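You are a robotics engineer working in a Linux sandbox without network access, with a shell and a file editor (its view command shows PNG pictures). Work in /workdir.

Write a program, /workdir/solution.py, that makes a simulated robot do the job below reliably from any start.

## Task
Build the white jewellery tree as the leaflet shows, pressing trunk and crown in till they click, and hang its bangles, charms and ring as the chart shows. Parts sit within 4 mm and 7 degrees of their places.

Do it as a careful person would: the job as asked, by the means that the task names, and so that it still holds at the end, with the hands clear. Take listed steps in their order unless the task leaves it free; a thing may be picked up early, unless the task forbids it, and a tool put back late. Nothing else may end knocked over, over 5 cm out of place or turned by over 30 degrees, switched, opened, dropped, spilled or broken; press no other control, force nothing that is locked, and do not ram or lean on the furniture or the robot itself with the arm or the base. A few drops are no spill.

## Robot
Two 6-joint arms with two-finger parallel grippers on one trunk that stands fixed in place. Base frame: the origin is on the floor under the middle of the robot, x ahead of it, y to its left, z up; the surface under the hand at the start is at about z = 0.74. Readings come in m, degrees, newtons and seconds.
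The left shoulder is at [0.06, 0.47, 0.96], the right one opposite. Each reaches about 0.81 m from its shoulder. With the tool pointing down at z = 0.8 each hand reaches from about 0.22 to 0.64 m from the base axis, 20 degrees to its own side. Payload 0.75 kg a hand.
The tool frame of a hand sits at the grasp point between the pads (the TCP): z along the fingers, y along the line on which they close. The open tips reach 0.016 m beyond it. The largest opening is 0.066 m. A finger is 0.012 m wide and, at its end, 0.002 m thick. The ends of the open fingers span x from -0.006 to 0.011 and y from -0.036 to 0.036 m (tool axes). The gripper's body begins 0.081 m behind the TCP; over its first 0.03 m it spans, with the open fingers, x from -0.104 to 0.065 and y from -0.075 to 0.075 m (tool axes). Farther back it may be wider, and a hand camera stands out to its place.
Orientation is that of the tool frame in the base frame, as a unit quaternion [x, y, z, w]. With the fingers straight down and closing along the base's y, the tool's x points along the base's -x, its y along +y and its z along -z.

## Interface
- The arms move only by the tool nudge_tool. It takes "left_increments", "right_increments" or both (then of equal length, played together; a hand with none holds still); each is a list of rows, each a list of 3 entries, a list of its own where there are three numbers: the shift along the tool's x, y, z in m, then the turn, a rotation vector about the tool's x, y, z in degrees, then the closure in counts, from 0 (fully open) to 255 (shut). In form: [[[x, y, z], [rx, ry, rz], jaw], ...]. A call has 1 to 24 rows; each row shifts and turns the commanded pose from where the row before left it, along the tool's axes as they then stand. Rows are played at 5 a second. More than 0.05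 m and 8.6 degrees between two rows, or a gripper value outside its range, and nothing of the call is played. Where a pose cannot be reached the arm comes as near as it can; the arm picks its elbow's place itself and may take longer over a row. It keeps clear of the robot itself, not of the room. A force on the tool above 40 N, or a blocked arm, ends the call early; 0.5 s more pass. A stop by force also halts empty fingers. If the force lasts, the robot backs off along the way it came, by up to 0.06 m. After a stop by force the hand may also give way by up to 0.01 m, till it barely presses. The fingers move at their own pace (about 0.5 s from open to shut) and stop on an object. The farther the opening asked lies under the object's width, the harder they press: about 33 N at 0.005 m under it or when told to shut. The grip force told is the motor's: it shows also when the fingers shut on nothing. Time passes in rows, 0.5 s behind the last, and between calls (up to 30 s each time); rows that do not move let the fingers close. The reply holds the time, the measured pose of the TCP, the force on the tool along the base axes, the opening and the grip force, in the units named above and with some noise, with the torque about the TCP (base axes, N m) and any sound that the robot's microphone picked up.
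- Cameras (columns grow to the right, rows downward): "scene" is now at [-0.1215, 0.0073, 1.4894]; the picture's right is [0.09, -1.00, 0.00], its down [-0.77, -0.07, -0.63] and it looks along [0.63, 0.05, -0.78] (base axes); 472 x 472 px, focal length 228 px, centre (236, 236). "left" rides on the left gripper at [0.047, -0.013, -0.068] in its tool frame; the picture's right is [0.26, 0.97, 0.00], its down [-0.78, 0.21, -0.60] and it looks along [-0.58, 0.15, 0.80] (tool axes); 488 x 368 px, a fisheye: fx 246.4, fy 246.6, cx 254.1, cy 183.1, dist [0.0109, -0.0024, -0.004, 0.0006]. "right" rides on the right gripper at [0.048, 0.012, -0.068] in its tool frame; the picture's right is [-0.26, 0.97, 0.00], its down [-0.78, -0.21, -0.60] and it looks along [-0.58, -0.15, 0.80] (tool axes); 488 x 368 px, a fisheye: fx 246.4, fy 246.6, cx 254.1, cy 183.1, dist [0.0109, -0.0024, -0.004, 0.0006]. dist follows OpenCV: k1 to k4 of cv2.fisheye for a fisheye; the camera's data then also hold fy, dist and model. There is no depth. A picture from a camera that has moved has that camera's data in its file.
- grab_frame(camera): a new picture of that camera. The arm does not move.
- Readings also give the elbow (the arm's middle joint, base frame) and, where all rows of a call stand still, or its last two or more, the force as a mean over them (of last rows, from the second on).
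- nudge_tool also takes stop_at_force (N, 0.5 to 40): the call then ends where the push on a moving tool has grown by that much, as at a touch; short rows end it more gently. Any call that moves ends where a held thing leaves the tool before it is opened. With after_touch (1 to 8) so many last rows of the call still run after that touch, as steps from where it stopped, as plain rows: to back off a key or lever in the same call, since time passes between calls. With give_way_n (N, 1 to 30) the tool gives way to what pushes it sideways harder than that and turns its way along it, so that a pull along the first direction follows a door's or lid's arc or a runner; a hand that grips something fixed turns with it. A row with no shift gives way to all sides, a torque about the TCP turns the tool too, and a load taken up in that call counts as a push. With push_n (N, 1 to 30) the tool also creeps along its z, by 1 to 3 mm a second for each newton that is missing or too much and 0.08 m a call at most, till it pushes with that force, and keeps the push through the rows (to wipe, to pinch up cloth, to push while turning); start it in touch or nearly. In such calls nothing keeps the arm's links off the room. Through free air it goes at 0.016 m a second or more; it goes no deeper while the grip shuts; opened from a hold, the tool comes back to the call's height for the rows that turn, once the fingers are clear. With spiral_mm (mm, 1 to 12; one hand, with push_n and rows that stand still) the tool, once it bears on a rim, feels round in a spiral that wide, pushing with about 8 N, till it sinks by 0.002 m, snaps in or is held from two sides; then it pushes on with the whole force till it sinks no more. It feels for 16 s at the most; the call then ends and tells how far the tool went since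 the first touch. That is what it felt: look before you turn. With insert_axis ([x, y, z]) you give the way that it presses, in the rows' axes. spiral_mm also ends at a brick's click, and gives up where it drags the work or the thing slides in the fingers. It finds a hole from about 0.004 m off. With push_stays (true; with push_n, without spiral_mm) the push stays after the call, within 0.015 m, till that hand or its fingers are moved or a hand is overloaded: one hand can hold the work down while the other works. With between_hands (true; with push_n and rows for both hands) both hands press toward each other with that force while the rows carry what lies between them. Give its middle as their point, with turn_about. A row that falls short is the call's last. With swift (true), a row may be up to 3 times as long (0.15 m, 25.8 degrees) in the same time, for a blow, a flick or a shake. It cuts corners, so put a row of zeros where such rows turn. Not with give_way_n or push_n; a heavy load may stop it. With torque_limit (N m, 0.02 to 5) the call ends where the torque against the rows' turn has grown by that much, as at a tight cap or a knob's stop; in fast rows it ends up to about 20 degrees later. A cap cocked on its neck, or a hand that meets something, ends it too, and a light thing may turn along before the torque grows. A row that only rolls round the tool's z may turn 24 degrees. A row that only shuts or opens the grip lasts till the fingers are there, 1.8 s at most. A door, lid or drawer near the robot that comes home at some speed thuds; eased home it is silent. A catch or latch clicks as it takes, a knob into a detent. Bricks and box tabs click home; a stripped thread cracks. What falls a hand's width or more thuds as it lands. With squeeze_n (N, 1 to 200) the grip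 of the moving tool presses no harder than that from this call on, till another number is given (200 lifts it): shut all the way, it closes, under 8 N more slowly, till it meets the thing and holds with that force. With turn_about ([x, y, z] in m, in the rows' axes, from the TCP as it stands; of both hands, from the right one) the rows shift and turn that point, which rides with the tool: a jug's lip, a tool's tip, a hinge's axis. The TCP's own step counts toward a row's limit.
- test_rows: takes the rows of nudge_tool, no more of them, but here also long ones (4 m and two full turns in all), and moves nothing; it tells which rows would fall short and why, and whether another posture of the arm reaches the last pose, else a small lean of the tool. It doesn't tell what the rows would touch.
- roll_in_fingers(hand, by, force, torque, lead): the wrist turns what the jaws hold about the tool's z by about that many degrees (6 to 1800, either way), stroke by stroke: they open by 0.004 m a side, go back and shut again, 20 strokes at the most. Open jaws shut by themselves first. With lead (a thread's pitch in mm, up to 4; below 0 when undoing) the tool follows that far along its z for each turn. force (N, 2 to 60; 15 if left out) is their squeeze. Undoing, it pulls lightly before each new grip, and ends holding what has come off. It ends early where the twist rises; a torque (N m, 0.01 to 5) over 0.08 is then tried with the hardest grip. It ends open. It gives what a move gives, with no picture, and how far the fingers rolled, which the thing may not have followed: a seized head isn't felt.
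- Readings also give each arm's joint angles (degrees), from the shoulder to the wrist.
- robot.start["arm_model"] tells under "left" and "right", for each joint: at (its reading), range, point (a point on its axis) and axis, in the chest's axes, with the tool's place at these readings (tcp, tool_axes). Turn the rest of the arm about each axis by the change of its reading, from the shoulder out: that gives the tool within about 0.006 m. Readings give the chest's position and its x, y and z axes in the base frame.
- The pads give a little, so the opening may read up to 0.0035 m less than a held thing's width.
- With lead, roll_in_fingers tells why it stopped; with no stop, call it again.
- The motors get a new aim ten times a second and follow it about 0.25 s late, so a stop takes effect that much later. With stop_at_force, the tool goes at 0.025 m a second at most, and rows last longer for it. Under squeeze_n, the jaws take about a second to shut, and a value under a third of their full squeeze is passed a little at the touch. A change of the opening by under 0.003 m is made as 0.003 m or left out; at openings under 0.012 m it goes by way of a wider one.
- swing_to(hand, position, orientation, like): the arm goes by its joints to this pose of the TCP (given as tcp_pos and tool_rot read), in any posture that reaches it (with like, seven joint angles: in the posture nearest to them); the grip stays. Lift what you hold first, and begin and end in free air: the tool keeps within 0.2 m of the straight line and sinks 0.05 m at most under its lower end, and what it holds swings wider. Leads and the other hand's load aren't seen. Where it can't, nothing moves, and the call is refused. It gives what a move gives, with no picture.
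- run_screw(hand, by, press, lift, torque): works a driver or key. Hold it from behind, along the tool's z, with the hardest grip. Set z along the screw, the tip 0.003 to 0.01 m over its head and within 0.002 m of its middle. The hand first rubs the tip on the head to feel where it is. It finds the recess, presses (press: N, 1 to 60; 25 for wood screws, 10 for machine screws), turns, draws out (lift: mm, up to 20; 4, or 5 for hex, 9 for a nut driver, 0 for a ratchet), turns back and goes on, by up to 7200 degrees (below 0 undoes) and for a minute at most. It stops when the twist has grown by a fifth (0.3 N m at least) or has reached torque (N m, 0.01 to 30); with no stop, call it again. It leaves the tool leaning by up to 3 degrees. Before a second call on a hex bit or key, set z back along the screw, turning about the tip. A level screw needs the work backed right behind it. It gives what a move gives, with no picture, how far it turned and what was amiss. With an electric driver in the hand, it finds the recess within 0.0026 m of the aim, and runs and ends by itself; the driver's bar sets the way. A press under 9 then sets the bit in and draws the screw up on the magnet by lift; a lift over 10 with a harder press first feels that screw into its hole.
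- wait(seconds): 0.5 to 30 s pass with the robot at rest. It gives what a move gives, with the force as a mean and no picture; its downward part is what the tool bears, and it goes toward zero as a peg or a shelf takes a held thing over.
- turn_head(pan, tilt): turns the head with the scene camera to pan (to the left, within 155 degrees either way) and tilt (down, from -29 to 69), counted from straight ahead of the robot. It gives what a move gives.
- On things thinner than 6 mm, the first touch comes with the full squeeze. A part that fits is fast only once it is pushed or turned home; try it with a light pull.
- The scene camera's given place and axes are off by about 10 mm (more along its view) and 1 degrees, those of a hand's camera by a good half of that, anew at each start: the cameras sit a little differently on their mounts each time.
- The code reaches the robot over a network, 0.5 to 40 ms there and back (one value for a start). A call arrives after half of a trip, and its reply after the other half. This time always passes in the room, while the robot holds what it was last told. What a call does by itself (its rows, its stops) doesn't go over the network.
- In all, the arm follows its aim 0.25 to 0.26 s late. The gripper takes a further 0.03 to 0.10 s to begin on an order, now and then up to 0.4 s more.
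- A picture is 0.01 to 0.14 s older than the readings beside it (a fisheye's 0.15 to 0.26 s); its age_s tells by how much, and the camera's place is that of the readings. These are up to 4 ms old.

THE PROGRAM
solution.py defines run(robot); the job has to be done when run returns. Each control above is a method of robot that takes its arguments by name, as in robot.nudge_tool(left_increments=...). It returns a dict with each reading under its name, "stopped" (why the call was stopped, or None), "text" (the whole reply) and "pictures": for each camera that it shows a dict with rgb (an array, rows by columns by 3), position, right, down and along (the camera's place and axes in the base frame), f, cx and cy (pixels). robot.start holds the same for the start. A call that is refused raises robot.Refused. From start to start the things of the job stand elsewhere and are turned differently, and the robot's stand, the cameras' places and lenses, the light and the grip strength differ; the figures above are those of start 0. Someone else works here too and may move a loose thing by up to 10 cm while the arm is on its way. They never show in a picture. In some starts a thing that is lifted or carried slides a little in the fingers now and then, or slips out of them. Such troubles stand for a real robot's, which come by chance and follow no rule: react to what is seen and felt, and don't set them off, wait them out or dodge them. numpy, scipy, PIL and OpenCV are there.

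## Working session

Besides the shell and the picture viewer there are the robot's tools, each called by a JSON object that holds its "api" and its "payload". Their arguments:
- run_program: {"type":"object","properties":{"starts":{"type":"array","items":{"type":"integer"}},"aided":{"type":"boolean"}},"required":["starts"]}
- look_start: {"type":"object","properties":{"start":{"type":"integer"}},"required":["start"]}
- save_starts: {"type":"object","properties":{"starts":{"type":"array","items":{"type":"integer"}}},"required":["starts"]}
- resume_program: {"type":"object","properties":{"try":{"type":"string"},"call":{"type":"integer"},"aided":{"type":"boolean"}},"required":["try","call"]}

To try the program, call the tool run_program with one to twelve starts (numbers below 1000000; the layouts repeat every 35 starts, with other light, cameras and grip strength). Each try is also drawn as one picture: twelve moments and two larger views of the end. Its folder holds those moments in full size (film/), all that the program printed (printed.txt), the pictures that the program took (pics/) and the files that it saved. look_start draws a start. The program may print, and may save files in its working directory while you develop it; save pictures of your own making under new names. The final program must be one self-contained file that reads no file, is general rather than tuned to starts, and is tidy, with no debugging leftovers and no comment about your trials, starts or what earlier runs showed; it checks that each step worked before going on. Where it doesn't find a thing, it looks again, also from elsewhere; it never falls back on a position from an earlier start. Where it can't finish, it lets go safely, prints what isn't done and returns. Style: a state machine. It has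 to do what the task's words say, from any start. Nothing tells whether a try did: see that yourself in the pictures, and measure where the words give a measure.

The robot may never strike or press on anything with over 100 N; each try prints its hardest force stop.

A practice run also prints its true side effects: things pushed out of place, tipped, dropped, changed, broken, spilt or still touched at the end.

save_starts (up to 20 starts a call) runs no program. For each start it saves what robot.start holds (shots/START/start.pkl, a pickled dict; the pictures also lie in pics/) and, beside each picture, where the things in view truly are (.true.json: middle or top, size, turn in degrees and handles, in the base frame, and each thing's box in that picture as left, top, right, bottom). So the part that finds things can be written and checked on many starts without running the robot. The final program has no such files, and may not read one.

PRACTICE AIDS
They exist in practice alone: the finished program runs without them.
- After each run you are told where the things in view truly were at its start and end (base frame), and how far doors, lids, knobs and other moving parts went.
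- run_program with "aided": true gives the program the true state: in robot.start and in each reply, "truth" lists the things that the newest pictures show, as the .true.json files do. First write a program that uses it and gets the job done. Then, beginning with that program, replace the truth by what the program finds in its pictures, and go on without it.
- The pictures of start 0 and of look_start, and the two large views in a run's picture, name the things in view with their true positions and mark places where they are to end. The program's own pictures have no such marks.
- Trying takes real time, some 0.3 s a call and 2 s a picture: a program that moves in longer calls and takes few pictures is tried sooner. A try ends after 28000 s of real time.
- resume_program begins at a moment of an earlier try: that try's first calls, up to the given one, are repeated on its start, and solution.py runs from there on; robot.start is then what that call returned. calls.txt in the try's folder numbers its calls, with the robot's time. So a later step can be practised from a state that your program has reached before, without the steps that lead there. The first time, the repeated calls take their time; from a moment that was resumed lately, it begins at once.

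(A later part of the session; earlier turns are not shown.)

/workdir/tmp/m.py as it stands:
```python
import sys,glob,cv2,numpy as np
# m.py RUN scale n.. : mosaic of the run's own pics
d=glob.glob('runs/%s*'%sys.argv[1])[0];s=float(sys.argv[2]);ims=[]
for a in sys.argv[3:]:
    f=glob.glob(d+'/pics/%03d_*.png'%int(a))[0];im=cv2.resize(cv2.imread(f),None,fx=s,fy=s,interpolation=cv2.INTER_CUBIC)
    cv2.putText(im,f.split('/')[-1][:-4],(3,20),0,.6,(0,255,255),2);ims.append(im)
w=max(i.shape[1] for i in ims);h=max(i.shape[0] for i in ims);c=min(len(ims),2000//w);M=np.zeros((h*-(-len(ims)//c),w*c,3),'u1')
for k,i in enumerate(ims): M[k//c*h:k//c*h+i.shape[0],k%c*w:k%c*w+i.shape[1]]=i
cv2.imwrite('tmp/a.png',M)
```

```bash
cd /workdir && cat src/find.py; grep -hE " sign " runs/029_*/out.txt | cut -c1-100
```

```text
# ----------------------------------------------------------- finding things

WORKTOP = np.array([[-0.23, -0.53, 0], [0.28, 0.36, 0.1]])
OUTSKIRTS = np.array([[0, -0.1, 0], [0.04, 0.12, 0]])


def find_tray(scene, view):
    """Place the tray by a picture of the scene camera; says whether it was seen."""
    tray, marks, results = scene.tray, [scene.tray, scene.foot], []
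    tray.local = middle = pose([0.45, 0, TABLE])
    outlines = [Outline(view, mark, marks) for mark in marks]
    steps = grid(np.arange(-0.2, 0.25, 0.006), np.arange(-0.25, 0.25, 0.006), [0], [0], [0], rad([-2, 0, 2]))
    scores = search(outlines, tray, steps, 2)
    for _ in range(5):
        step = steps[scores.argmax()]
        scores[norm(steps[:, :2] - step[:2], axis=1) < 0.012] = 0
        tray.local = middle @ untwist(step)
        outlines, _ = fit([(view, mark) for mark in marks], [tray.doubt(15, 1.5)], marks, (4, 3, 2))
        results.append((agreement(outlines)[0], tray.local))
    share, seen = max(results, key=lambda result: result[0])
    heading = deg(math.atan2(seen[1, 0], seen[0, 0]))
    tray.local = yawed(np.r_[seen[:2, 3], TABLE], heading if abs(heading) > 4 else 0)
    view.node.local = tray.local @ inv(seen) @ view.node.T
    return share > 0.3


def find_mount(scene, arm):
    """Find where a hand's camera sits from how it sees the fingers; says whether it did."""
    camera, pairs = Node(MOUNT[arm.hand]).doubt(8, 0.7), []
    for opening in (0.03, 0.047, FULL_OPENING):
        arm.set_jaws(opening, rest=4)
        view = View(scene.robot.grab_frame(camera=arm.hand)["pictures"][arm.hand], camera)
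        view.set_balance(200 / np.percentile(view.raw.mean(2), 80))
        pairs += [(view, Node(pose(EY * (side * arm.opening / 2 + 0.0002)), finger_shape(side))) for side in (1, -1)]
    shifts = np.arange(-0.021, 0.0211, 0.0015)
    steps, results = grid(shifts, shifts, shifts, [0], [0], [0]), []
    scores = search([Outline(view, finger, []) for view, finger in pairs[2:]], camera, steps, 6)
    for _ in range(6):
        step, camera.local = steps[scores.argmax()], MOUNT[arm.hand]
        scores[norm(steps - step, axis=1) < 0.004] = 0
        results.append((agreement(fit(pairs, [camera], [], (16, 8, 4, 2.5, 2.5), step)[0])[0], camera.local))
    share, arm.mount = max(results, key=lambda result: result[0])
    camera.local, arm.field = arm.mount, view
    for corners in arm.gripper.pieces(FULL_OPENING)[:5]:
        view.cover(corners)
    dev.share = share, sorted(r[0] for r in results)
    return share > 0.5


def find_signs(scene, view):
    """Place the leaflet and the chart, white cards on the wooden table, by a picture of the scene camera."""
    places = grid(scene.tray.T[0, 3] + np.arange(0.15, 0.5, 0.008), np.arange(-0.6, 0.7, 0.01), [TABLE + 0.004])
    scene.signs, white, wood = [], likeness(view.rgb, WHITE), likeness(view.rgb, WOOD)
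    for width, height in SIGNS:
        border = np.array([(0, y, 1, 0) for y in np.linspace(-0.45, 0.45, 12)]
                          + [(up, side / 2, 0, -side) for up in np.linspace(0.1, 0.7, 6) for side in (1, -1)])
        inside, outside = [(border[:, :2] * [height, width] + inset * border[:, 2:]) @ [SIGN_UP, EY] / 1e3
                           for inset in (8, -10)]
        best = []
        for turn in range(-40, 41, 4):
            scores = np.prod([tint[view.cells(view.project(places[:, None] + apply(yawed(0, turn), points)))]
                              for tint, points in ((white, inside), (wood, outside))], 0).mean(1)
            for other in scene.signs:
                scores[np.abs(places[:, 1] - other.T[1, 3]) < 0.28] = 0
            best.append((scores.max(), yawed(places[scores.argmax()], turn)))
        scene.signs.append(Node(max(best, key=lambda each: each[0])[1], sign_shape(width, height)))
        dev.note("sign", max(b[0] for b in best), twist(scene.signs[-1].T) * U)


def scan(scene, box, distance):
    """Look into a box till each place in it has been seen from several sides; gives the views."""
    (x, y, z), arms = np.transpose(box), [arm for arm in scene.arms if not arm.held]
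    xs, ys = [np.linspace(low, high, 2 + int((high - low) / 0.04)) for low, high in (x, y)]
    points = grid(xs, ys, np.arange(*z, 0.12) + 0.035)
    points = points[scene.solids().from_boxes(points) > 0]
    near, need, views = norm(points[:, None] - points, axis=2) < 0.13, np.full(len(points), 3.0), []
    for arm in arms:
        own = (SIDE[arm.hand] * (points[:, 1] - scene.foot.T[1, 3]) <= 0) | (len(arms) == 1)
        while (near @ (own * need)).max() > 6:
            wanted = near[(near @ (own * need ** 2)).argmax()] & (need > 0)
            view = scene.look_anew(arm, points[wanted], distance, views, height=0.11)
            views += [view] if view else []
            need = np.maximum(need - np.maximum(view.sees(points, 1.6 * distance) if view else 0, 0.5 * wanted), 0)
    for view in views:
        view.set_balance(view.arm.balance)
    return views


def patch(view, body):
    """The pixels that a flat, convex body takes up."""
    local = apply(inv(view.node.T) @ body.T, body.shape.samples[:, :3])
    rim, mask = np.int32(np.rint(view.pixels(local[local[:, 2] > 0]))), np.zeros_like(view.clear)
    return (cv2.fillPoly(mask, [cv2.convexHull(rim)], 1) if len(rim) else mask) > 0


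def trust(scene, view, on_foot):
    """How far each pixel can speak of a missing part: not where it shows something known."""
    known = np.uint8(np.any([patch(view, sign) for sign in scene.signs], 0))
    known[view.cells(view.project(apply(scene.foot.T, scene.foot.shape.samples[:, :3])))] = 1
    known = cv2.dilate(known, np.ones((7, 7), np.uint8))
    beads = scene.solids().beads
    sizes = beads[:, 3] * view.focal[0] / norm(beads[:, :3] - view.eye, axis=1)
    for (u, v), size in zip(np.rint(view.project(beads[:, :3])), sizes):
        cv2.circle(known, (int(u), int(v)), int(size + 2.5), 1, -1)
    return np.where(on_foot, 0.3, 1) * (known == 0)


def standing_out(scene, view, on_foot, material):
    """How much each pixel looks like a material and unlike the ground behind it."""
    ground = cv2.medianBlur(view.raw, 61)
    if on_foot.any():
        white = np.where(on_foot[..., None], view.raw, np.uint8(np.median(view.raw[on_foot], 0)))
        ground[on_foot] = cv2.medianBlur(white, 31)[on_foot]
    contrast = np.abs(np.log((view.rgb + 20) / (ground * np.float32(view.balance) + 20))).max(2)
    odd = ramp(contrast * (1 + on_foot), 0.06, 0.16) * likeness(view.rgb, material)
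    if material == WHITE:
        uv = view.project(apply(scene.tray.T, grid(range(-145, 150, 15), range(-355, 360, 15), [MAT_TOP]) / 1e3))
        values = view.rgb.mean(2)
        odd *= ramp(values / np.percentile(np.r_[values[view.cells(uv[view.shows(uv, 1.0)])], 40], 35), 1.15, 1.45)
    return cv2.dilate(np.float32(odd), np.ones((3, 3), np.uint8))


class Volume:
    """How well many views agree that each place in and around a box holds some material."""

    CELL = 0.003

    def __init__(self, scene, views, box, material):
        self.low = np.maximum(box[0] - 0.045, [-9, -9, TABLE - 0.006])
        axes = [np.arange(low, high + 0.045, self.CELL, np.float32) for low, high in zip(self.low, box[1])]
        floor = grid(axes[1], axes[0], np.zeros(1, np.float32))[:, [1, 0, 2]]
        votes, voters = np.zeros((2, len(axes[2]), len(floor)), np.float32)
        for view in views:
            on_foot, back = patch(view, scene.foot), np.float32(inv(view.node.T))
            odd, say = standing_out(scene, view, on_foot, material), trust(scene, view, on_foot)
            say, ground = np.maximum(say, odd * (say > 0)), apply(back, floor)
            for layer, height in enumerate(axes[2]):
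                local = ground + height * back[:3, 2]
                distance = np.sqrt(dot(local, local))
                near = np.flatnonzero((distance < 0.55) & (local[:, 2] > 0.5 * distance))
                cells = view.cells(view.pixels(local[near]))
                weight = (view.depth[cells] > distance[near]) * say[cells] * ramp(distance[near], 0.6, 0.3)
                votes[layer, near] += weight * odd[cells]
                voters[layer, near] += weight
        self.values = ramp(votes / (voters + 0.7), 0.25, 0.8).reshape([len(axis) for axis in axes[::-1]])

    def places(self, cells):
        return self.low + self.CELL * np.transpose(np.unravel_index(cells, self.values.shape)[::-1])

    def leave_out(self, space):
        full = np.flatnonzero(self.values)
        margin = np.clip(space.from_boxes(self.places(full)), 0, 0.005)
        self.values.flat[full[space.from_solids(self.places(full)) < margin]] = 0

    def proposals(self, shape, count):
        """Poses in which a shape fills the volume best."""
        beads = shape.beads[(shape.beads[:, 2] > 0) | (shape.material != WHITE)]
        girth = beads[:, 3] - 0.05 * norm(beads[:, :3] - beads[:, :3].mean(0), axis=1)
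        anchor = beads[girth.argmax()]
        inner = beads[:, :3] - anchor[:3]
        outward = unit(random.normal(size=(len(beads), 20, 3)))
        halo = (inner[:, None] + (beads[:, None, 3:] + 0.007) * outward).reshape(-1, 3)
        halo = halo[(norm(halo[:, None] - inner, axis=2) - beads[:, 3]).min(1) > 0.006]
        thick = ndimage.gaussian_filter(self.values, max(1, 0.6 * anchor[3] / self.CELL))
        ridge = np.flatnonzero(thick > np.maximum(0.9 * ndimage.maximum_filter(thick, 5), 0.3 * thick.max()))
        if not len(ridge):
            return []
        ridge = ridge[spread_out(self.places(ridge), 500, 0.004)]
        blurred = ndimage.gaussian_filter(ndimage.maximum_filter(self.values, 3) + self.values, 1.2)
        turns = Rotation.random(8000, random)
        offsets = np.intp(np.rint(turns.as_matrix() @ inner[spread_out(inner, 24)].T / self.CELL))
        offsets = np.einsum("nip,i->pn", offsets, np.array(blurred.strides[::-1]) // blurred.itemsize)
        best = [k for cell in ridge for k in np.argpartition(-blurred.take(cell + offsets, mode="clip").sum(0), 3)[:3]]
        places, turns = np.repeat(self.places(ridge), 3, 0), turns[best].as_matrix()
        inner, halo = inner[spread_out(inner, 50)], halo[spread_out(halo, 50)]
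        probes = np.vstack([inner, halo])
        weights = np.r_[np.full(len(inner), 1 / len(inner)), np.full(len(halo), -0.7 / len(halo))]
        sharp = ndimage.gaussian_filter(self.values, 0.6)
        for values, size, kept in ((blurred, 1, 200), (blurred, 0.6, 60), (sharp, 0.5, 20), (sharp, 0.25, count)):
            scores = np.full(len(places), -np.inf)
            for k in range(min(60, 12000 // len(places))):
                step = random.normal(size=(2, len(places), 3)) * size * (k > 0)
                moved, turned = places + 0.002 * step[0], turns @ Rotation.from_rotvec(0.1 * step[1]).as_matrix()
                cells = (np.moveaxis(turned @ probes.T + (moved - self.low)[..., None], 1, 0) / self.CELL)[::-1]
                tried = ndimage.map_coordinates(values, cells, order=1) @ weights
                better = tried > scores
                places[better], turns[better], scores[better] = moved[better], turned[better], tried[better]
            chosen, bodies = [], np.swapaxes(turns @ inner.T, 1, 2) + places[:, None]
            while len(chosen) < kept and scores.max() > 0.15:
                chosen.append(scores.argmax())
                apart = cKDTree(bodies[chosen[-1]]).query(bodies[:, :12])[0].mean(1)
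                scores = scores * np.where(apart < 0.004, 0, np.where(apart < 0.03, 0.8 if kept == count else 0.97, 1))
            if not chosen:
                return []
            places, turns = places[chosen], turns[chosen]
        return [pose(place, turn) @ pose(-anchor[:3]) for place, turn in zip(places, turns)]


def best_views(views, body):
    points = apply(body.T, body.shape.samples[:, :3])
    return sorted(views, key=lambda view: view.sees(points, 0.7).mean() / norm(points.mean(0) - view.eye))[-5:]


def refit(scene, views, body, least_share=0.33):
    """Fit a body to the views that show it best; gives the share of its outline that they bear out, or 0."""
    pairs = [(view, body) for view in best_views(views, body)]
    return locate(pairs, [body], [other for other in scene.bodies() if other not in scene.signs + [body]]
                  + [body] * (body in scene.parts), least_share, 8)


def rebase(scene, views=None):
    """Place the tray and the foot anew, for they may have been moved."""
    views = views or scan(scene, scene.foot.T[:3, 3] + [mm(-150, -120, -30), mm(50, 120, 0)], 0.26)
    scene.misfits = 0
    for body in (scene.tray, scene.foot):
        refit(scene, views, body.doubt((25, 25, 0), (0, 0, 4)))
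        dev.note("REBASE", twist(body.local) * U)
        body.doubt((1, 1, 0.05), (0.02, 0.02, 0.5))


def edginess(views, shape, T):
    """How much of the outline of a shape in a pose lies near edges."""
    body = Node(T, shape)
    outlines = [Outline(view, body, []) for view in best_views(views, body)]
    return search(outlines, body, np.zeros((1, 6)), 2)[0] / (10 + sum(o.weight.sum() for o in outlines))


def hunt(scene, views, box):
    """Seek all missing parts in some views of a box."""
    volumes = {}
    for (material, _), alike in itertools.groupby([part for part in scene.parts if not part.found],
                                                  lambda part: (part.shape.material, type(part))):
        if material not in volumes:
            volumes = {material: Volume(scene, views, box, material)}
        volume, finds = volumes[material], []
        volume.leave_out(scene.solids())
        dev.volumes = getattr(dev, "volumes", [])[-5:] + [volume.values.max(0)]
        for part in alike:
            for T in volume.proposals(part.shape, 5):
                part.parent = None
                part.local = max(part.look_alikes(T), key=functools.partial(edginess, views, part.shape))
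                part.doubt(0, 0).loosen(2, 4)
                finds.append((refit(scene, views, part, part.least_share + 0.03), part, part.local, part.cov))
                dev.note("proposal", part.name, (part.middle - scene.tray.T[:3, 3]) * 1e3, part.T[:3, 2], "%.2f" % finds[-1][0])
        for share, part, T, cov in sorted(finds, key=lambda find: -find[0]):
            if share and not part.found:
                part.local, part.cov = T, cov
                room = scene.solids().from_solids(part.beads[:, :3])
                buried = np.mean(room < np.minimum(part.beads[:, 3] - 0.0035, 0)) >= 0.2
                part.found = not buried and (room.min() < 0.02 or scene.holder is not None)
                dev.note("FOUND", part.name, part.found, "%.2f" % share, (part.middle - scene.tray.T[:3, 3]) * 1e3, part.T[:3, 2])


def examine(scene, part):
    """Look at a part closely from three sides, and note whether it is there."""
    views = []
    arms = sorted([arm for arm in scene.arms if not arm.held], key=lambda arm: norm(SHOULDER[arm.hand] - part.middle))
    for arm in np.repeat(arms, 3):
        view = len(views) < 3 and scene.look_anew(arm, part.marks, 0.15, views)
        views += [view] if view else []
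    part.found = bool(views) and refit(scene, views, part.doubt(0, 0).loosen(2.5, 4), part.least_share + 0.06) > 0
    lay_flat(scene, part)
    return part.found


def lay_flat(scene, part):
    """A flat part that seems to lie nearly flat on something does so exactly."""
    up, middle = part.T[:3, 2] * np.sign(part.T[2, 2]), part.middle
    sunk = part.shape.beads[:, 2:].sum(1).max() - scene.solids().from_boxes(middle[None])[0]
    if not (part.peg or part.parent) and up[2] > 0.96 and abs(sunk) < 0.0025:
        part.local = pose(middle + sunk * EZ, rot(cross(up, EZ))) @ pose(-middle) @ part.T
   5    9.4 sign 0.6413889 [ 730.37 -410.    744.      0.      0.     16.  ]
   5    9.4 sign 0.9305188 [730.37 260.   744.     0.     0.    -4.  ]
   5    9.3 sign 0.70648986 [ 729.75 -370.    744.      0.      0.     16.  ]
   5    9.3 sign 0.9865301 [689.75 290.   744.     0.     0.    12.  ]
   5    8.8 sign 0.77042645 [ 720.39 -250.    744.      0.      0.      8.  ]
   5    8.8 sign 0.7506237 [680.39 380.   744.     0.     0.     0.  ]
   5    8.4 sign 0.67745733 [ 782.9 -340.   744.     0.     0.    16. ]
   5    8.4 sign 0.40982392 [814.9 690.  744.    0.    0.    8. ]
   5    8.7 sign 0.7839137 [ 692.15 -310.    744.      0.      0.    -12.  ]
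   5    8.7 sign 0.9851115 [700.15 330.   744.     0.     0.    16.  ]
   5    8.5 sign 0.65183145 [ 781.33 -320.    744.      0.      0.     16.  ]
   5    8.5 sign 0.7433137 [725.33 320.   744.     0.     0.     0.  ]
   5    8.7 sign 0.8018802 [ 665.47 -330.    744.      0.      0.     -8.  ]
   5    8.7 sign 0.98692137 [673.47 320.   744.     0.     0.    16.  ]
   5    9.1 sign 0.7840786 [ 700.79 -290.    744.      0.      0.      0.  ]
   5    9.1 sign 0.96468544 [692.79 380.   744.     0.     0.     8.  ]
   5    8.6 sign 0.70875806 [ 748.74 -380.    744.      0.      0.     -4.  ]
   5    8.6 sign 0.80155975 [772.74 320.   744.     0.     0.   -24.  ]
   5    8.6 sign 0.7089143 [ 684.33 -340.    744.      0.      0.      0.  ]
   5    8.6 sign 0.7804044 [684.33 340.   744.     0.     0.   -24.  ]
```

```bash
cd /workdir; python3 tmp/m.py 029_start112 2 6; grep -E "^ +(5|63) " runs/029_start112/out.txt | grep -E "sign|camera|tray" | cut -c1-200
```

```text
   5    8.4 tray [512.9  -10.48 740.  ]
   5    8.4 sign 0.67745733 [ 782.9 -340.   744.     0.     0.    16. ]
   5    8.4 sign 0.40982392 [814.9 690.  744.    0.    0.    8. ]
  63  120.8 locate camera blur 0.8 share 0.70 w 165 True  [ 0.2  -0.04  0.08  0.01 -0.06  0.05] [0.58 0.53 0.54 0.1  0.12 0.08] | 0.70/165 0.00/0
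  63  120.8 locate camera blur 12.2 share 0.77 w 274 True  [ 7.74 -1.49  0.    0.   -0.    1.04] [0.11 0.31 0.   0.   0.   0.06] |
  63  120.8 locate camera blur 5.9 share 0.37 w 58 True  [-48.05 -67.18   0.     0.     0.    -2.97] [1.15 1.29 0.   0.   0.   0.38] |
```

View /workdir/tmp/a.png

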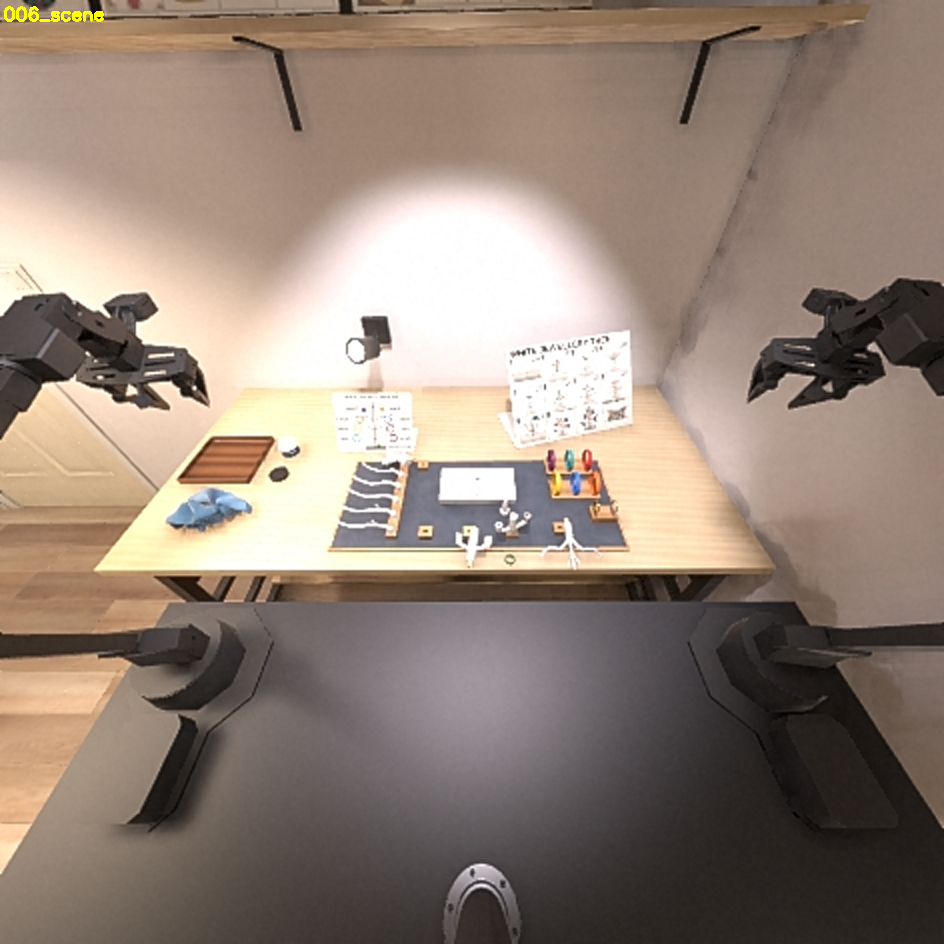

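```bash
cd /workdir
for r in 029_start90 029_start101; do echo == $r; n=$(grep -E "SETBACK PICK" runs/$r/out.txt | head -1 | awk '{print $1}'); awk -v a=$((n-12)) -v b=$((n+62)) '($1+0>=a && $1+0<=b)' runs/$r/out.txt | grep -E "plan|SETBACK|grip|locate green|travel|settle|FOUND" | cut -c1-175 | head -42; done
```

```text
== 029_start90
 931 1482.0 locate green ring blur 4.0 share 0.49 w 125 True  [ 0.42 -0.56 -0.28 -3.54 -0.54  0.  ] [0.09 0.1  0.18 0.8  0.83 4.  ] |
 931 1482.0 plan right (5.6, 0) 0.0 home
 934 1498.3 locate green ring blur 1.8 share 0.09 w 48 False  [-0.92  0.75 -0.93  0.16  0.21 -0.  ] [0.26 0.26 0.84 1.08 1.1  4.12] |
 934 1498.3 SETBACK PICK the green ring is not where it was
 935 1499.4 travel right [ 40.25  31.58 102.82  39.79  58.33  59.11] [ 0.01 -0.01 -0.05 -0.1  -0.14  0.1 ] [ 0.  0. -1.] [ 0.   -1.22 -0.69] miss 0.7
 943 1513.9 locate green ring blur 4.0 share 0.53 w 127 True  [-0.33  0.53  0.22 -0.47 -1.12  0.01] [0.08 0.07 0.2  0.84 0.85 4.  ] |
 943 1513.9 plan left (4.0, 0) 0.0 home
 948 1534.2 locate green ring blur 1.8 share 0.50 w 40 True  [-0.94  0.03  0.26 -0.04  0.41  0.  ] [0.7  0.19 0.46 0.91 0.75 4.12] |
 949 1536.2 travel left [ 58.02  49.89  76.12  54.1   40.94 -87.89] [-0.01  0.14 -0.34 -0.59  0.45 -0.01] [ 1.  1. -1.] [ 0.15 -0.3  -0.83] miss 0.5
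 950 1536.2 locate green ring blur 2.3 share 0.49 w 43 True  [-1.04 -0.41  0.55  0.13  0.85  0.  ] [0.72 0.21 0.36 0.71 0.55 4.24] |
 951 1537.7 travel left [ 59.08  53.37  72.37  53.74  40.57 -86.61] [-0.39 -0.65 -0.27 -0.22  0.13 -0.17] [ 1.  1. -1.] [ 0.15 -0.31 -0.84] miss 9.8
 952 1538.6 settle left [-5.62  1.17 -8.08  0.42  0.38 -0.02] step [0.36 0.75 0.  ] got [ 0.05  0.1  -0.1 ] lead [ 0.47  0.34 -0.47 -0.09  0.25  0.47] [1. 1. 0.]
 953 1539.6 settle left [-5.45  1.82 -7.78  0.45  0.33 -0.11] step [0.31 0.69 0.  ] got [-0.01  0.08 -0.23] lead [ 0.5   0.44 -0.24 -0.16  0.34  0.37] [2. 2. 0.]
 954 1540.5 settle left [-5.39  2.01 -7.9   0.37  0.21 -0.13] step [0.3  0.69 0.  ] got [ 0.05  0.01 -0.09] lead [ 0.48  0.66 -0.15 -0.18  0.66  0.5 ] [3. 3. 0.]
 955 1541.4 settle left [-5.36  2.11 -7.88  0.32  0.33 -0.03] step [0.25 0.7  0.  ] got [-0.05  0.04 -0.07] lead [ 0.57  0.81 -0.08 -0.32  0.74  0.89] [4. 4. 0.]
 956 1542.4 settle left [-5.35  1.86 -7.85  0.32  0.32  0.11] step [0.29 0.7  0.  ] got [-0.01  0.03 -0.06] lead [ 0.61  0.96 -0.02 -0.37  0.81  1.07] [5. 5. 0.]
 957 1543.3 SETBACK PICK the left arm is held up
 958 1545.7 travel left [ 56.22  45.04  80.2   53.03  42.81 -88.38] [ 0.02  0.04 -0.09 -0.41 -0.08  0.29] [-1. -1.  1.] [-0.15 -2.77  0.15] miss 0.7
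 965 1561.6 locate green ring blur 3.6 share 0.49 w 111 True  [ 2.15  0.15  0.4  -0.67  0.39  0.01] [0.13 0.11 0.26 1.04 0.99 4.  ] |
 965 1561.6 plan right (5.7, 0) 0.0 home
 970 1585.4 locate green ring blur 1.8 share 0.23 w 48 True  [ 0.09  0.17 -0.98 -0.4   0.14 -0.  ] [0.24 0.24 0.76 1.19 1.13 4.12] |
 971 1587.3 travel right [49.95 49.31 73.2  18.59 85.62 27.19] [ 0.   -0.23  0.4  -0.21  0.07 -0.17] [1. 1. 1.] [ 0.15 -0.24  0.19] miss 2.1
 972 1587.3 locate green ring blur 2.2 share 0.18 w 58 False  [ 0.51  0.18  0.64  0.81 -2.08  0.01] [0.16 0.18 0.65 1.08 1.04 4.24] |
 972 1587.3 SETBACK PICK the green ring is not where it was
 973 1589.5 travel right [49.18 48.77 68.49 18.13 90.71 28.11] [ 0.08  0.   -0.22 -0.21 -0.01 -0.28] [-1. -1. -1.] [-0.15 -2.61 -0.72] miss 1.2
== 029_start101
1014 1558.6 locate green ring blur 4.1 share 0.51 w 132 True  [ 0.1   0.12  0.41  5.88  4.37 -0.  ] [0.07 0.07 0.16 0.81 0.84 4.  ] |
1014 1558.6 plan right (5.6, 0) 0.0 home
1016 1570.9 locate green ring blur 1.9 share 0.16 w 51 False  [-0.32 -0.52 -0.36 -1.28  0.07 -0.  ] [0.18 0.2  0.72 1.   1.02 4.12] |
1016 1570.9 SETBACK PICK the green ring is not where it was
1017 1572.0 travel right [42.78 34.99 96.43 34.95 62.5  52.02] [ 0.13 -0.05 -0.03 -0.17 -0.1   0.26] [-1.  0.  0.] [-0.15 -1.27 -0.26] miss 0.5
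1025 1588.0 locate green ring blur 4.2 share 0.51 w 132 True  [-0.37 -0.53  0.26  0.18 -0.13  0.  ] [0.08 0.08 0.15 0.78 0.78 4.  ] |
1025 1588.0 plan right (5.7, 0) 0.0 home
1030 1609.8 locate green ring blur 1.9 share 0.71 w 52 True  [-0.06  0.09  0.41 -0.89  0.35 -0.  ] [0.17 0.19 0.58 0.85 0.85 4.12] |
1031 1611.7 travel right [ 66.98  50.22  71.25  -9.49  84.48 -21.01] [-0.09  0.21  0.17  0.32  0.11 -0.37] [-1. -1.  1.] [-0.15 -2.6   0.18] miss 3.0
1032 1612.6 settle right [ 1.17  2.05  2.09  0.19 -0.37 -0.03] step [ 0.11 -0.32  0.  ] got [ 0.01 -0.17  0.32] lead [ 0.22 -2.75 -0.3  -0.2   0.33  0.13] [1. 0. 0.]
1033 1613.5 settle right [-0.14  1.48  2.73 -0.09  0.    0.04] step [ 0.12 -0.36  0.  ] got [ 0.11 -0.06  0.04] lead [ 0.2  -2.89 -0.34 -0.15  0.11  0.03] [0. 1. 0.]
1034 1613.5 locate green ring blur 2.5 share 0.62 w 63 True  [-0.17  0.14  1.32  3.66 -2.    0.02] [0.13 0.15 0.42 0.84 0.76 4.24] |
1035 1615.1 travel right [ 66.52  50.65  74.34  -9.83  80.9  -20.62] [ 0.49 -1.03 -0.46 -0.16  0.77  0.43] [-1.  1.  1.] [-0.15 -0.23  0.19] miss 11.6
1036 1616.0 SETBACK PICK the right arm is held up
1037 1618.2 travel right [ 67.63  50.03  66.    -9.07  89.82 -21.57] [ 0.15 -0.06  0.1  -0.02 -0.52  0.39] [ 1.  1. -1.] [ 0.15 -0.25 -0.73] miss 1.9
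1045 1632.7 locate green ring blur 4.3 share 0.47 w 138 True  [ 0.19  0.03  0.35 -0.41 -0.01  0.  ] [0.07 0.07 0.15 0.76 0.79 4.  ] |
1045 1632.7 plan right (5.7, 0) 0.0 home
1047 1645.0 locate green ring blur 1.9 share 0.50 w 53 True  [ 0.38 -0.    0.64  0.58  1.32  0.  ] [0.21 0.13 0.59 0.88 0.92 4.12] |
1048 1646.9 travel right [54.23 51.32 69.37 13.57 86.41 18.95] [ 0.02 -0.06  0.5   0.01 -0.12  0.25] [1. 1. 1.] [ 0.15 -0.25  0.18] miss 2.6
1049 1646.9 locate green ring blur 2.5 share 0.56 w 63 True  [-0.15  0.21  1.54  1.29 -5.93  0.01] [0.16 0.12 0.41 0.73 0.76 4.24] |
1050 1648.5 travel right [54.71 51.76 72.38 13.78 83.04 18.68] [-0.18 -0.26  0.14  0.03  0.35  0.23] [1. 1. 1.] [ 0.15 -0.24  0.19] miss 2.6
1051 1649.4 settle right [-0.46  1.37 -2.17  0.17 -0.08  0.2 ] step [0.17 0.17 0.  ] got [ 0.1  -0.01  0.01] lead [ 0.22 -0.06  0.04  0.15 -0.66 -0.69] [0. 1. 0.]
1052 1650.3 settle right [-0.39  1.26 -1.95  0.27  0.07  0.24] step [0.07 0.17 0.  ] got [ 0.03 -0.   -0.01] lead [ 0.19  0.08  0.04  0.27 -0.85 -0.95] [0. 2. 0.]
1053 1651.2 settle right [-0.29  1.13 -1.96  0.27  0.09  0.22] step [0.04 0.18 0.  ] got [0. 0. 0.] lead [ 0.19  0.24  0.04  0.33 -0.95 -1.11] [1. 3. 0.]
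1054 1652.2 settle right [-0.29  1.13 -1.96  0.27  0.08  0.22] step [0.04 0.18 0.  ] got [ 0.    0.   -0.01] lead [ 0.23  0.39  0.05  0.37 -1.   -1.2 ] [2. 4. 0.]
1055 1653.1 settle right [-0.28  1.05 -1.97  0.27  0.09  0.22] step [0.04 0.18 0.  ] got [ 0.01 -0.01  0.  ] lead [ 0.26  0.55  0.05  0.41 -1.01 -1.26] [3. 5. 0.]
1056 1654.6 grip right 0.0238 0.025 33.3 [-0.22  0.13  4.43]
1057 1656.8 travel right [54.77 47.13 72.84 13.4  87.23 19.77] [-0.01 -0.06  0.85 -0.04 -0.83  0.03] [ 0. -1.  1.] [ 0.   -2.56  0.18] miss 4.0
1064 1673.2 locate green ring blur 4.1 share 0.44 w 72 True  [ 0.27  0.27  0.78  0.35  1.56 -0.02] [0.07 0.07 0.31 0.79 0.69 3.  ] |
1068 1684.0 locate green ring blur 0.9 share 0.49 w 57 True  [-0.08  0.04  0.59  1.13 -0.87  0.01] [0.07 0.07 0.27 0.72 0.73 1.  ] | 0.58/55
1069 1685.7 travel right [  58.19   48.12   60.37  -28.24   57.43 -107.23] [ 0.03 -0.01  0.16 -0.01 -0.61  0.16] [-0.  1. -1.] [ 0.   -0.32 -0.89] miss 1.6
1070 1686.7 settle right [-0.02 -1.6   0.51 -0.27  0.06 -0.12] step [-0.02  0.   -0.14] got [ 0.    0.02 -0.03] lead [-0.05 -0.32 -1.   -0.    0.79 -0.2 ] [0. 0. 1.]
1071 1687.6 settle right [ 0.06 -1.17  0.54 -0.2   0.05 -0.09] step [-0.02  0.   -0.13] got [ 0.01  0.03 -0.23] lead [-0.07 -0.36 -0.95 -0.    0.33 -0.32] [0. 0. 0.]
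1073 1687.6 locate green ring blur 0.9 share 0.52 w 57 True  [-0.15 -0.    0.63  1.22 -0.24  0.03] [0.06 0.07 0.27 0.7  0.71 1.  ] | 0.62/57
1074 1689.7 travel right [  58.32   50.66   60.29  -29.14   55.86 -105.86] [-0.02  0.05 -0.28 -0.06  0.23  0.15] [-0.  1. -1.] [ 0.   -0.32 -0.88] miss 1.4
1075 1690.6 settle right [-0.76 -0.05 -1.1  -0.04  0.06  0.14] step [0.04 0.08 0.  ] got [ 0.11  0.2  -0.02] lead [ 0.06 -0.44 -0.58  0.15  0.07 -0.22] [0. 0. 0.]
1076 1691.6 settle right [ 0.25 -0.9   0.9   0.02  0.02 -0.01] step [-0.04  0.   -0.21] got [-0.02 -0.   -0.01] lead [-0.13 -0.44 -1.08 -0.06  0.49 -0.08] [0. 0. 1.]
1077 1692.5 settle right [ 0.54 -0.85  1.18  0.01 -0.1  -0.02] step [-0.02  0.   -0.2 ] got [-0.01  0.09 -0.65] lead [-0.14 -0.54 -0.59  0.07  0.01 -0.21] [0. 0. 0.]
1078 1693.4 settle right [-0.93 -0.65 -1.59  0.1   0.07  0.25] step [-0.01  0.1   0.  ] got [-0.01  0.26 -0.05] lead [-0.14 -0.49 -0.54 -0.14  0.06 -0.14] [0. 0. 0.]
```

```bash
cd /workdir && sed -n 1,250p src/shapes.py | grep -vE '^\s*$' | sed -n 1,205p; grep -n "def likeness" -B14 -A32 src/vision.py
```

```text
# ------------------------------------------------------------ shape models
(ANY, WHITE, WOOD, LIGHT, SILVER, GOLD, RED, ORANGE, YELLOW, GREEN, TEAL, BLUE, VIOLET, PURPLE) = range(14)
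class Shape:
    """Solids (rods, tubes, boxes) and samples of the outlines that they show. Built in mm.
    A sample holds its place, tangent, outward direction, the normal of its face, a signed
    radius (on the outline of a rod), its spacing, the material inside, and whether it shows
    only against the background. The beads are spheres that fill the rods and tubes.
    """
    def __init__(self, material=WHITE, spacing=2.5):
        self.material, self.spacing = material, spacing
        self.samples = np.zeros((0, 16))
        self.rods = np.zeros((0, 9))
        self.boxes = np.zeros((0, 6))
        self.beads = np.zeros((0, 4))
    def _sample(self, places, tangent, spacing, out=0, face=0, radius=0, material=None, rim=False):
        rows = np.zeros((len(places), 16))
        rows[:, 0:3], rows[:, 3:6], rows[:, 6:9], rows[:, 9:12] = places / 1e3, tangent, out, face
        rows[:, 12], rows[:, 13], rows[:, 15] = radius / 1e3, spacing / 1e3, rim
        rows[:, 14] = self.material if material is None else material
        self.samples = np.vstack([self.samples, rows])
    def _along(self, a, b):
        n = max(2, int(min(norm(b - a) / self.spacing + 0.437, 60)))
        return (np.arange(n) + 0.5) / n, norm(b - a) / n
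    def fill(self, places, radii):
        self.beads = np.vstack([self.beads, np.c_[places, radii * np.ones(len(places))] / 1e3])
    def line(self, a, b, out, face=0, material=None, rim=False):
        a, b = np.array(a, float), np.array(b, float)
        s, spacing = self._along(a, b)
        self._sample(a + s[:, None] * (b - a), unit(b - a), spacing, out, face, material=material, rim=rim)
    def circle(self, centre, radius, face=0, outward=1, rim=False, count=20):
        """A circle about z; with outward -1 it is the mouth of a bore."""
        out = compass(count)
        self._sample(centre + radius * out, cross(EZ, out), 2 * np.pi * radius / count,
                     outward * out, face, rim=rim)
    def rod(self, a, b, ra, rb=None, flat_ends=False):
        a, b, rb = np.array(a, float), np.array(b, float), ra if rb is None else rb
        self.rods = np.vstack([self.rods, np.r_[a, b, ra, rb, 0] / 1e3])
        s, spacing = self._along(a, b)
        for side in (1, -1):
            self._sample(a + s[:, None] * (b - a), unit(b - a), spacing, radius=side * (ra + s * (rb - ra)))
        inset = min(0.5, 0.6 * ra / norm(b - a)) if flat_ends else 0
        s = np.linspace(inset, 1 - inset, 2 + int(norm(b - a) / max(ra, 4)))
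        self.fill(a + s[:, None] * (b - a), ra + s * (rb - ra))
    def drum(self, low, high, ra, rb):
        """An upright rod with flat ends."""
        self.rod(low * EZ, high * EZ, ra, rb, flat_ends=True)
        self.circle(low * EZ, ra)
        self.circle(high * EZ, rb)
    def ball(self, centre, radius):
        turn = np.arange(6)[:, None] * 2.4
        height = (np.arange(6)[:, None] + 0.5) / 6
        tangents = np.hstack([np.sqrt(1 - height ** 2) * np.hstack([np.cos(turn), np.sin(turn)]), height])
        for side in (1, -1):
            self._sample(np.tile(np.array(centre, float), (6, 1)), tangents, 0.8 * radius, radius=side * radius)
        self.fill([centre], radius)
    def limb(self, points, *radii):
        """A chain of rods with a round tip; its girth runs through the given radii."""
        radii = np.interp(np.linspace(0, 1, len(points)), np.linspace(0, 1, len(radii)), radii)
        for k in range(len(points) - 1):
            self.rod(points[k], points[k + 1], radii[k], radii[k + 1])
        self.ball(points[-1], radii[-1])
    def band(self, outer, inner, width):
        """A short tube about z."""
        self.rods = np.vstack([self.rods, np.r_[-width / 2 * EZ, width / 2 * EZ, outer, outer, inner] / 1e3])
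        wall = (outer - inner) / 2
        for side in (1, -1):
            self._sample(np.outer([-0.3, 0, 0.3], width * EZ), EZ, width / 3, radius=side * outer)
            for radius, outward in ((outer, 1), (inner, -1)):
                self.circle(side * width / 2 * EZ, radius, side * EZ, outward, True, 24 + int(outer))
        for z in (wall - width / 2, 0, width / 2 - wall):
            self.fill(compass(int(1.3 * outer)) * (inner + wall) + z * EZ, wall + 0.3)
    def peg(self, half_x, half_y, length):
        """A square-cut wooden peg under the origin."""
        self.block(0, 0, half_x, half_y, -length, 0, ANY, top=False)
        self.outline((0, 0, -length), half_x, half_y, material=ANY, face=-EZ)
        self.fill(np.outer([half_x - length, -half_x], EZ), half_y)
    def outline(self, centre, half_x, half_y, yaw=0.0, outward=1, material=None, face=EZ):
        """A level rectangle; with outward -1 it is the mouth of a hole."""
        R = rot(EZ * rad(yaw))
        for u, v, hu, hv in ((R[:, 0], R[:, 1], half_x, half_y), (R[:, 1], R[:, 0], half_y, half_x)):
            for side in (1, -1):
                middle = np.array(centre) + side * hu * u
                self.line(middle - hv * v, middle + hv * v, outward * side * u, face, material)
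    def box(self, x, y, half_x, half_y, low, high):
        self.boxes = np.vstack([self.boxes, np.r_[x, y, (low + high) / 2, half_x, half_y, (high - low) / 2] / 1e3])
    def block(self, x, y, half_x, half_y, low, high, material=None, top=True, sides=True):
        self.box(x, y, half_x, half_y, low, high)
        if top:
            self.outline((x, y, high), half_x, half_y, material=material)
        for u, v, hu, hv in ((EX, EY, half_x, half_y), (EY, EX, half_y, half_x)) if sides else ():
            for side in (1, -1):
                middle = np.array([x, y, low]) + side * hu * u
                self.line(middle - hv * v, middle + hv * v, -EZ, side * u, material)
                for end in (1, -1):
                    corner = middle + end * hv * v
                    self.line(corner, corner + EZ * (high - low), end * v, side * u, material)
def compass(count):
    """Level directions, evenly spread."""
    turn = np.arange(count)[:, None] * 2 * np.pi / count
    return np.cos(turn) * EX + np.sin(turn) * EY
class Node:
    """A frame whose pose in its parent is known to within a covariance; it may carry a shape.
    Its share tells how well the latest pictures bore it out, if they should have shown it.
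    """
    def __init__(self, local, shape=None, parent=None):
        self.local, self.shape, self.parent = local.copy(), shape, parent
        self.cov, self.share = None, 1
    @property
    def T(self):
        return self.local if self.parent is None else self.parent.T @ self.local
    @property
    def beads(self):
        return np.c_[apply(self.T, self.shape.beads[:, :3]), self.shape.beads[:, 3]]
    @property
    def marks(self):
        """A dozen points spread over it."""
        return self.beads[spread_out(self.shape.beads[:, :3], 12), :3]
    @property
    def middle(self):
        return apply(self.T, self.shape.beads[:, :3].mean(0))
    def doubt(self, mm, degrees):
        self.cov = np.diag(np.r_[np.ones(3) * mm / 1e3, rad(np.ones(3) * degrees)] ** 2 + 1e-12)
        return self
    def loosen(self, mm, degrees, about=None):
        """Add to the doubt a shift along, and a turn about, the axes of some pose."""
        about = pose(self.shape.beads[:, :3].mean(0)) if about is None else inv(self.T) @ about
        R = about[:3, :3]
        sizes = np.r_[np.ones(3) * mm / 1e3, rad(np.ones(3) * degrees)]
        spread = np.block([[R, cross(about[:3, 3], R.T).T], [0 * R, R]]) * sizes
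        self.cov = self.cov + spread @ spread.T
        return self
    def attach(self, parent):
        self.local = self.T if parent is None else inv(parent.T) @ self.T
        self.parent = parent
    def lineage(self):
        return [self] + (self.parent.lineage() if self.parent else [])
def hidden(eye, points, bodies, shrink=0.0004):
    """Which of the points lie behind a solid of the bodies, seen from the eye."""
    out = np.zeros(len(points), bool)
    for body in bodies:
        back = inv(body.T)
        o = apply(back, eye)
        d = (points - eye) @ back[:3, :3].T
        rods, boxes = body.shape.rods, body.shape.boxes
        dd = dot(d, d)[:, None]
        if len(rods):
            centre, axis = (rods[:, 0:3] + rods[:, 3:6]) / 2 - o, rods[:, 3:6] - rods[:, 0:3]
            half = norm(axis, axis=1) / 2
            i, k = np.nonzero(dot(centre, centre) - (d @ centre.T) ** 2 / dd < half ** 2 + rods[:, 6:8].max(1) ** 2)
            if len(i):
                axis, c, ray, h = axis[k] / (2 * half[k, None]), centre[k], d[i], half[k] - shrink
                h0, dh = -dot(c, axis), dot(ray, axis) + 1e-12
                t1, t2 = (-h - h0) / dh, (h - h0) / dh
                low, high = np.maximum(np.minimum(t1, t2), 0), np.minimum(np.maximum(t1, t2), 1)
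                p0, dp = -c - h0[:, None] * axis, ray - dh[:, None] * axis
                t = np.clip(-dot(p0, dp) / (dot(dp, dp) + 1e-12), low, high)
                radius = rods[k, 6] + (rods[k, 7] - rods[k, 6]) * (0.5 + (h0 + t * dh) / (2 * half[k]))
                widest = np.maximum(norm(p0 + low[:, None] * dp, axis=1), norm(p0 + high[:, None] * dp, axis=1))
                out[i[(low < high) & (norm(p0 + t[:, None] * dp, axis=1) < radius - shrink)
                      & (widest > rods[k, 8] + shrink)]] = True
        if len(boxes):
            centre, half = boxes[:, :3] - o, boxes[:, 3:] - shrink
            i, k = np.nonzero(dot(centre, centre) - (d @ centre.T) ** 2 / dd < dot(half, half))
            t1, t2 = (centre[k] - half[k]) / (d[i] + 1e-12), (centre[k] + half[k]) / (d[i] + 1e-12)
            low, high = np.minimum(t1, t2).max(1), np.maximum(t1, t2).min(1)
            out[i[np.maximum(low, 0) < np.minimum(high, 1)]] = True
    return out
# ------------------------------------------------------------- the gripper
def prism(profile):
    """Corners (m) of a solid given as (x, z, lowest y, highest y) in mm."""
    return np.array([(x, y, z) for x, z, low, high in profile for y in (low, high)]) / 1e3
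FINGER = prism([(-2.6, 15.5, 0, 2), (8.8, 15.5, 0, 2), (-21.5, -38, 5.4, 26), (19.5, -38, 5.4, 26)])
KNUCKLE = prism([(x, z, 5.4, 27) for x, z in
                 ((-22, -38), (18, -38), (24, -41.5), (27.5, -48), (27.5, -56), (22, -82), (-28, -82), (-28, -52))])
RAIL = prism([(x, z, -y, y) for x in (-28, 20) for z, y in ((-81, 75), (-103, 75), (-128, 52))])
HOUSING = prism([(x, z, -40, 40) for x in (-32, 28) for z in (-100, -165)])
BRACKET = prism([(x, z, -23, 23) for x, z in ((-30, -112), (-101, -93), (-112, -117), (-73, -137), (-30, -137))])
LENS_BOX = prism([(x, z, 2, 27) for x, z in ((24, -100), (66, -90), (66, -74), (52, -62), (40, -66))])
MOUNT = {"left": pose([0.0474, -0.0126, -0.0673], rot(rad([-31.156, -23.98, 72.45]))),
         "right": pose([0.0474, 0.0125, -0.0677], rot(rad([-25.70, -33.38, 100.82])))}
FINGER_TIP, TIP_HALF_WIDTH, PAD_MIDDLE, FULL_OPENING = 0.0155, 0.0057, 0.003, 0.066
PINCH = np.array([PAD_MIDDLE, 0, 0.01])
def finger_shape(side):
    """The outline of the light background around a finger, as its hand's camera sees it."""
    shape, flip = Shape(LIGHT, 2), np.array([1, side, 1])
    shape.line(flip * (6.9, -0.1, 15), flip * (-1.4, -0.1, 15), -EZ, -side * EY)
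    shape.line(flip * (-1.4, -0.1, 15), flip * (-25.6, 6.7, -51), unit(flip * (1, 1, 0)))
    back = flip * np.array([(8.5, 1.9, 15), (11.7, 8.8, -1), (14.6, 15.7, -16), (17.1, 21.6, -29)])
    knuckle = [flip * (15.3 + 11.8 * np.sin(a), 26.5, -50.5 + 11.8 * np.cos(a)) for a in rad(np.arange(30, 110, 15))]
    for points, out in ((back, -unit(flip)), (knuckle, -side * EY)):
        for a, b in itertools.pairwise(points):
            shape.line(a, b, out)
    return shape
def skin(corners, spacing):
    """Points spread over the hull of some corners."""
    weights = np.array([(a, b, 24 - a - b) for a in range(25) for b in range(25 - a)]) / 24
    points = np.vstack([weights @ corners[face] for face in ConvexHull(corners).simplices])
    kept, distance = list(corners), cKDTree(corners).query(points)[0]
    while distance.max() > spacing:
        kept.append(points[distance.argmax()])
        distance = np.minimum(distance, norm(points - kept[-1], axis=1))
    return np.array(kept)
1-
2-
3-# ---------------------------------------------------------------- pictures
4-
5-# Hue and its spread in degrees, and the least saturation.
6-HUES = {GOLD: (43, 11, 0.45), RED: (353, 9, 0.55), ORANGE: (18, 7, 0.62), YELLOW: (46, 9, 0.58),
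7-        GREEN: (130, 22, 0.35), TEAL: (176, 14, 0.4), BLUE: (214, 12, 0.52), VIOLET: (257, 15, 0.35),
8-        PURPLE: (316, 22, 0.3)}
9-
10-
11:def likeness(rgb, material, tint=0.0):
12-    """How much white-balanced colours look like a material (0 to 1).
13-
14-    White may have a warm tint, silver a violet inlay.
15-    """
16-    if material == ANY:
17-        return np.ones(rgb.shape[:-1], np.float32)
18-    r, g, b = np.moveaxis(rgb + 6, -1, 0)
19-    value = (r + g + b) / 3 - 6
20-    if material == LIGHT:
21-        return ramp(value, 85, 120)
22-    if material in HUES:
23-        hue, spread, least = HUES[material]
24-        hsv = cv2.cvtColor(np.float32(rgb + 2).reshape(-1, 1, 3), cv2.COLOR_RGB2HSV).reshape(rgb.shape)
25-        return (ramp(np.abs((hsv[..., 0] - hue + 180) % 360 - 180), 1.6 * spread, 0.8 * spread)
26-                * ramp(hsv[..., 1], least - 0.1, least + 0.05) * ramp(hsv[..., 2], 15, 35))
27-    warmth, plain = np.log(r / b), ramp(np.abs(np.log(g * g / (r * b))), 0.3, 0.15)
28-    if material == WOOD:
29-        return plain * ramp(warmth, 0.12, 0.3)
30-    if material == SILVER:
31-        return np.maximum(plain * ramp(warmth, 0.5, 0.3) * ramp(warmth, -0.25, -0.1), likeness(rgb, VIOLET))
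32-    return plain * ramp(warmth - tint, 0.30, 0.17) * ramp(warmth, -0.2, -0.08) * ramp(value, 35, 60)
33-
34-
35-def sample_image(image, uv):
36-    shape = uv.shape[:-1]
37-    flat = uv.reshape(-1, 2).astype(np.float32)
38-    width = 512
39-    padded = np.zeros((len(flat) // width + 1) * width * 2, np.float32).reshape(-1, 2)
40-    padded[:len(flat)] = flat
41-    got = cv2.remap(image, padded.reshape(-1, width, 2), None, cv2.INTER_LINEAR,
42-                    borderMode=cv2.BORDER_REPLICATE)
43-    return got.reshape((-1,) + image.shape[2:])[:len(flat)].reshape(shape + image.shape[2:])
```

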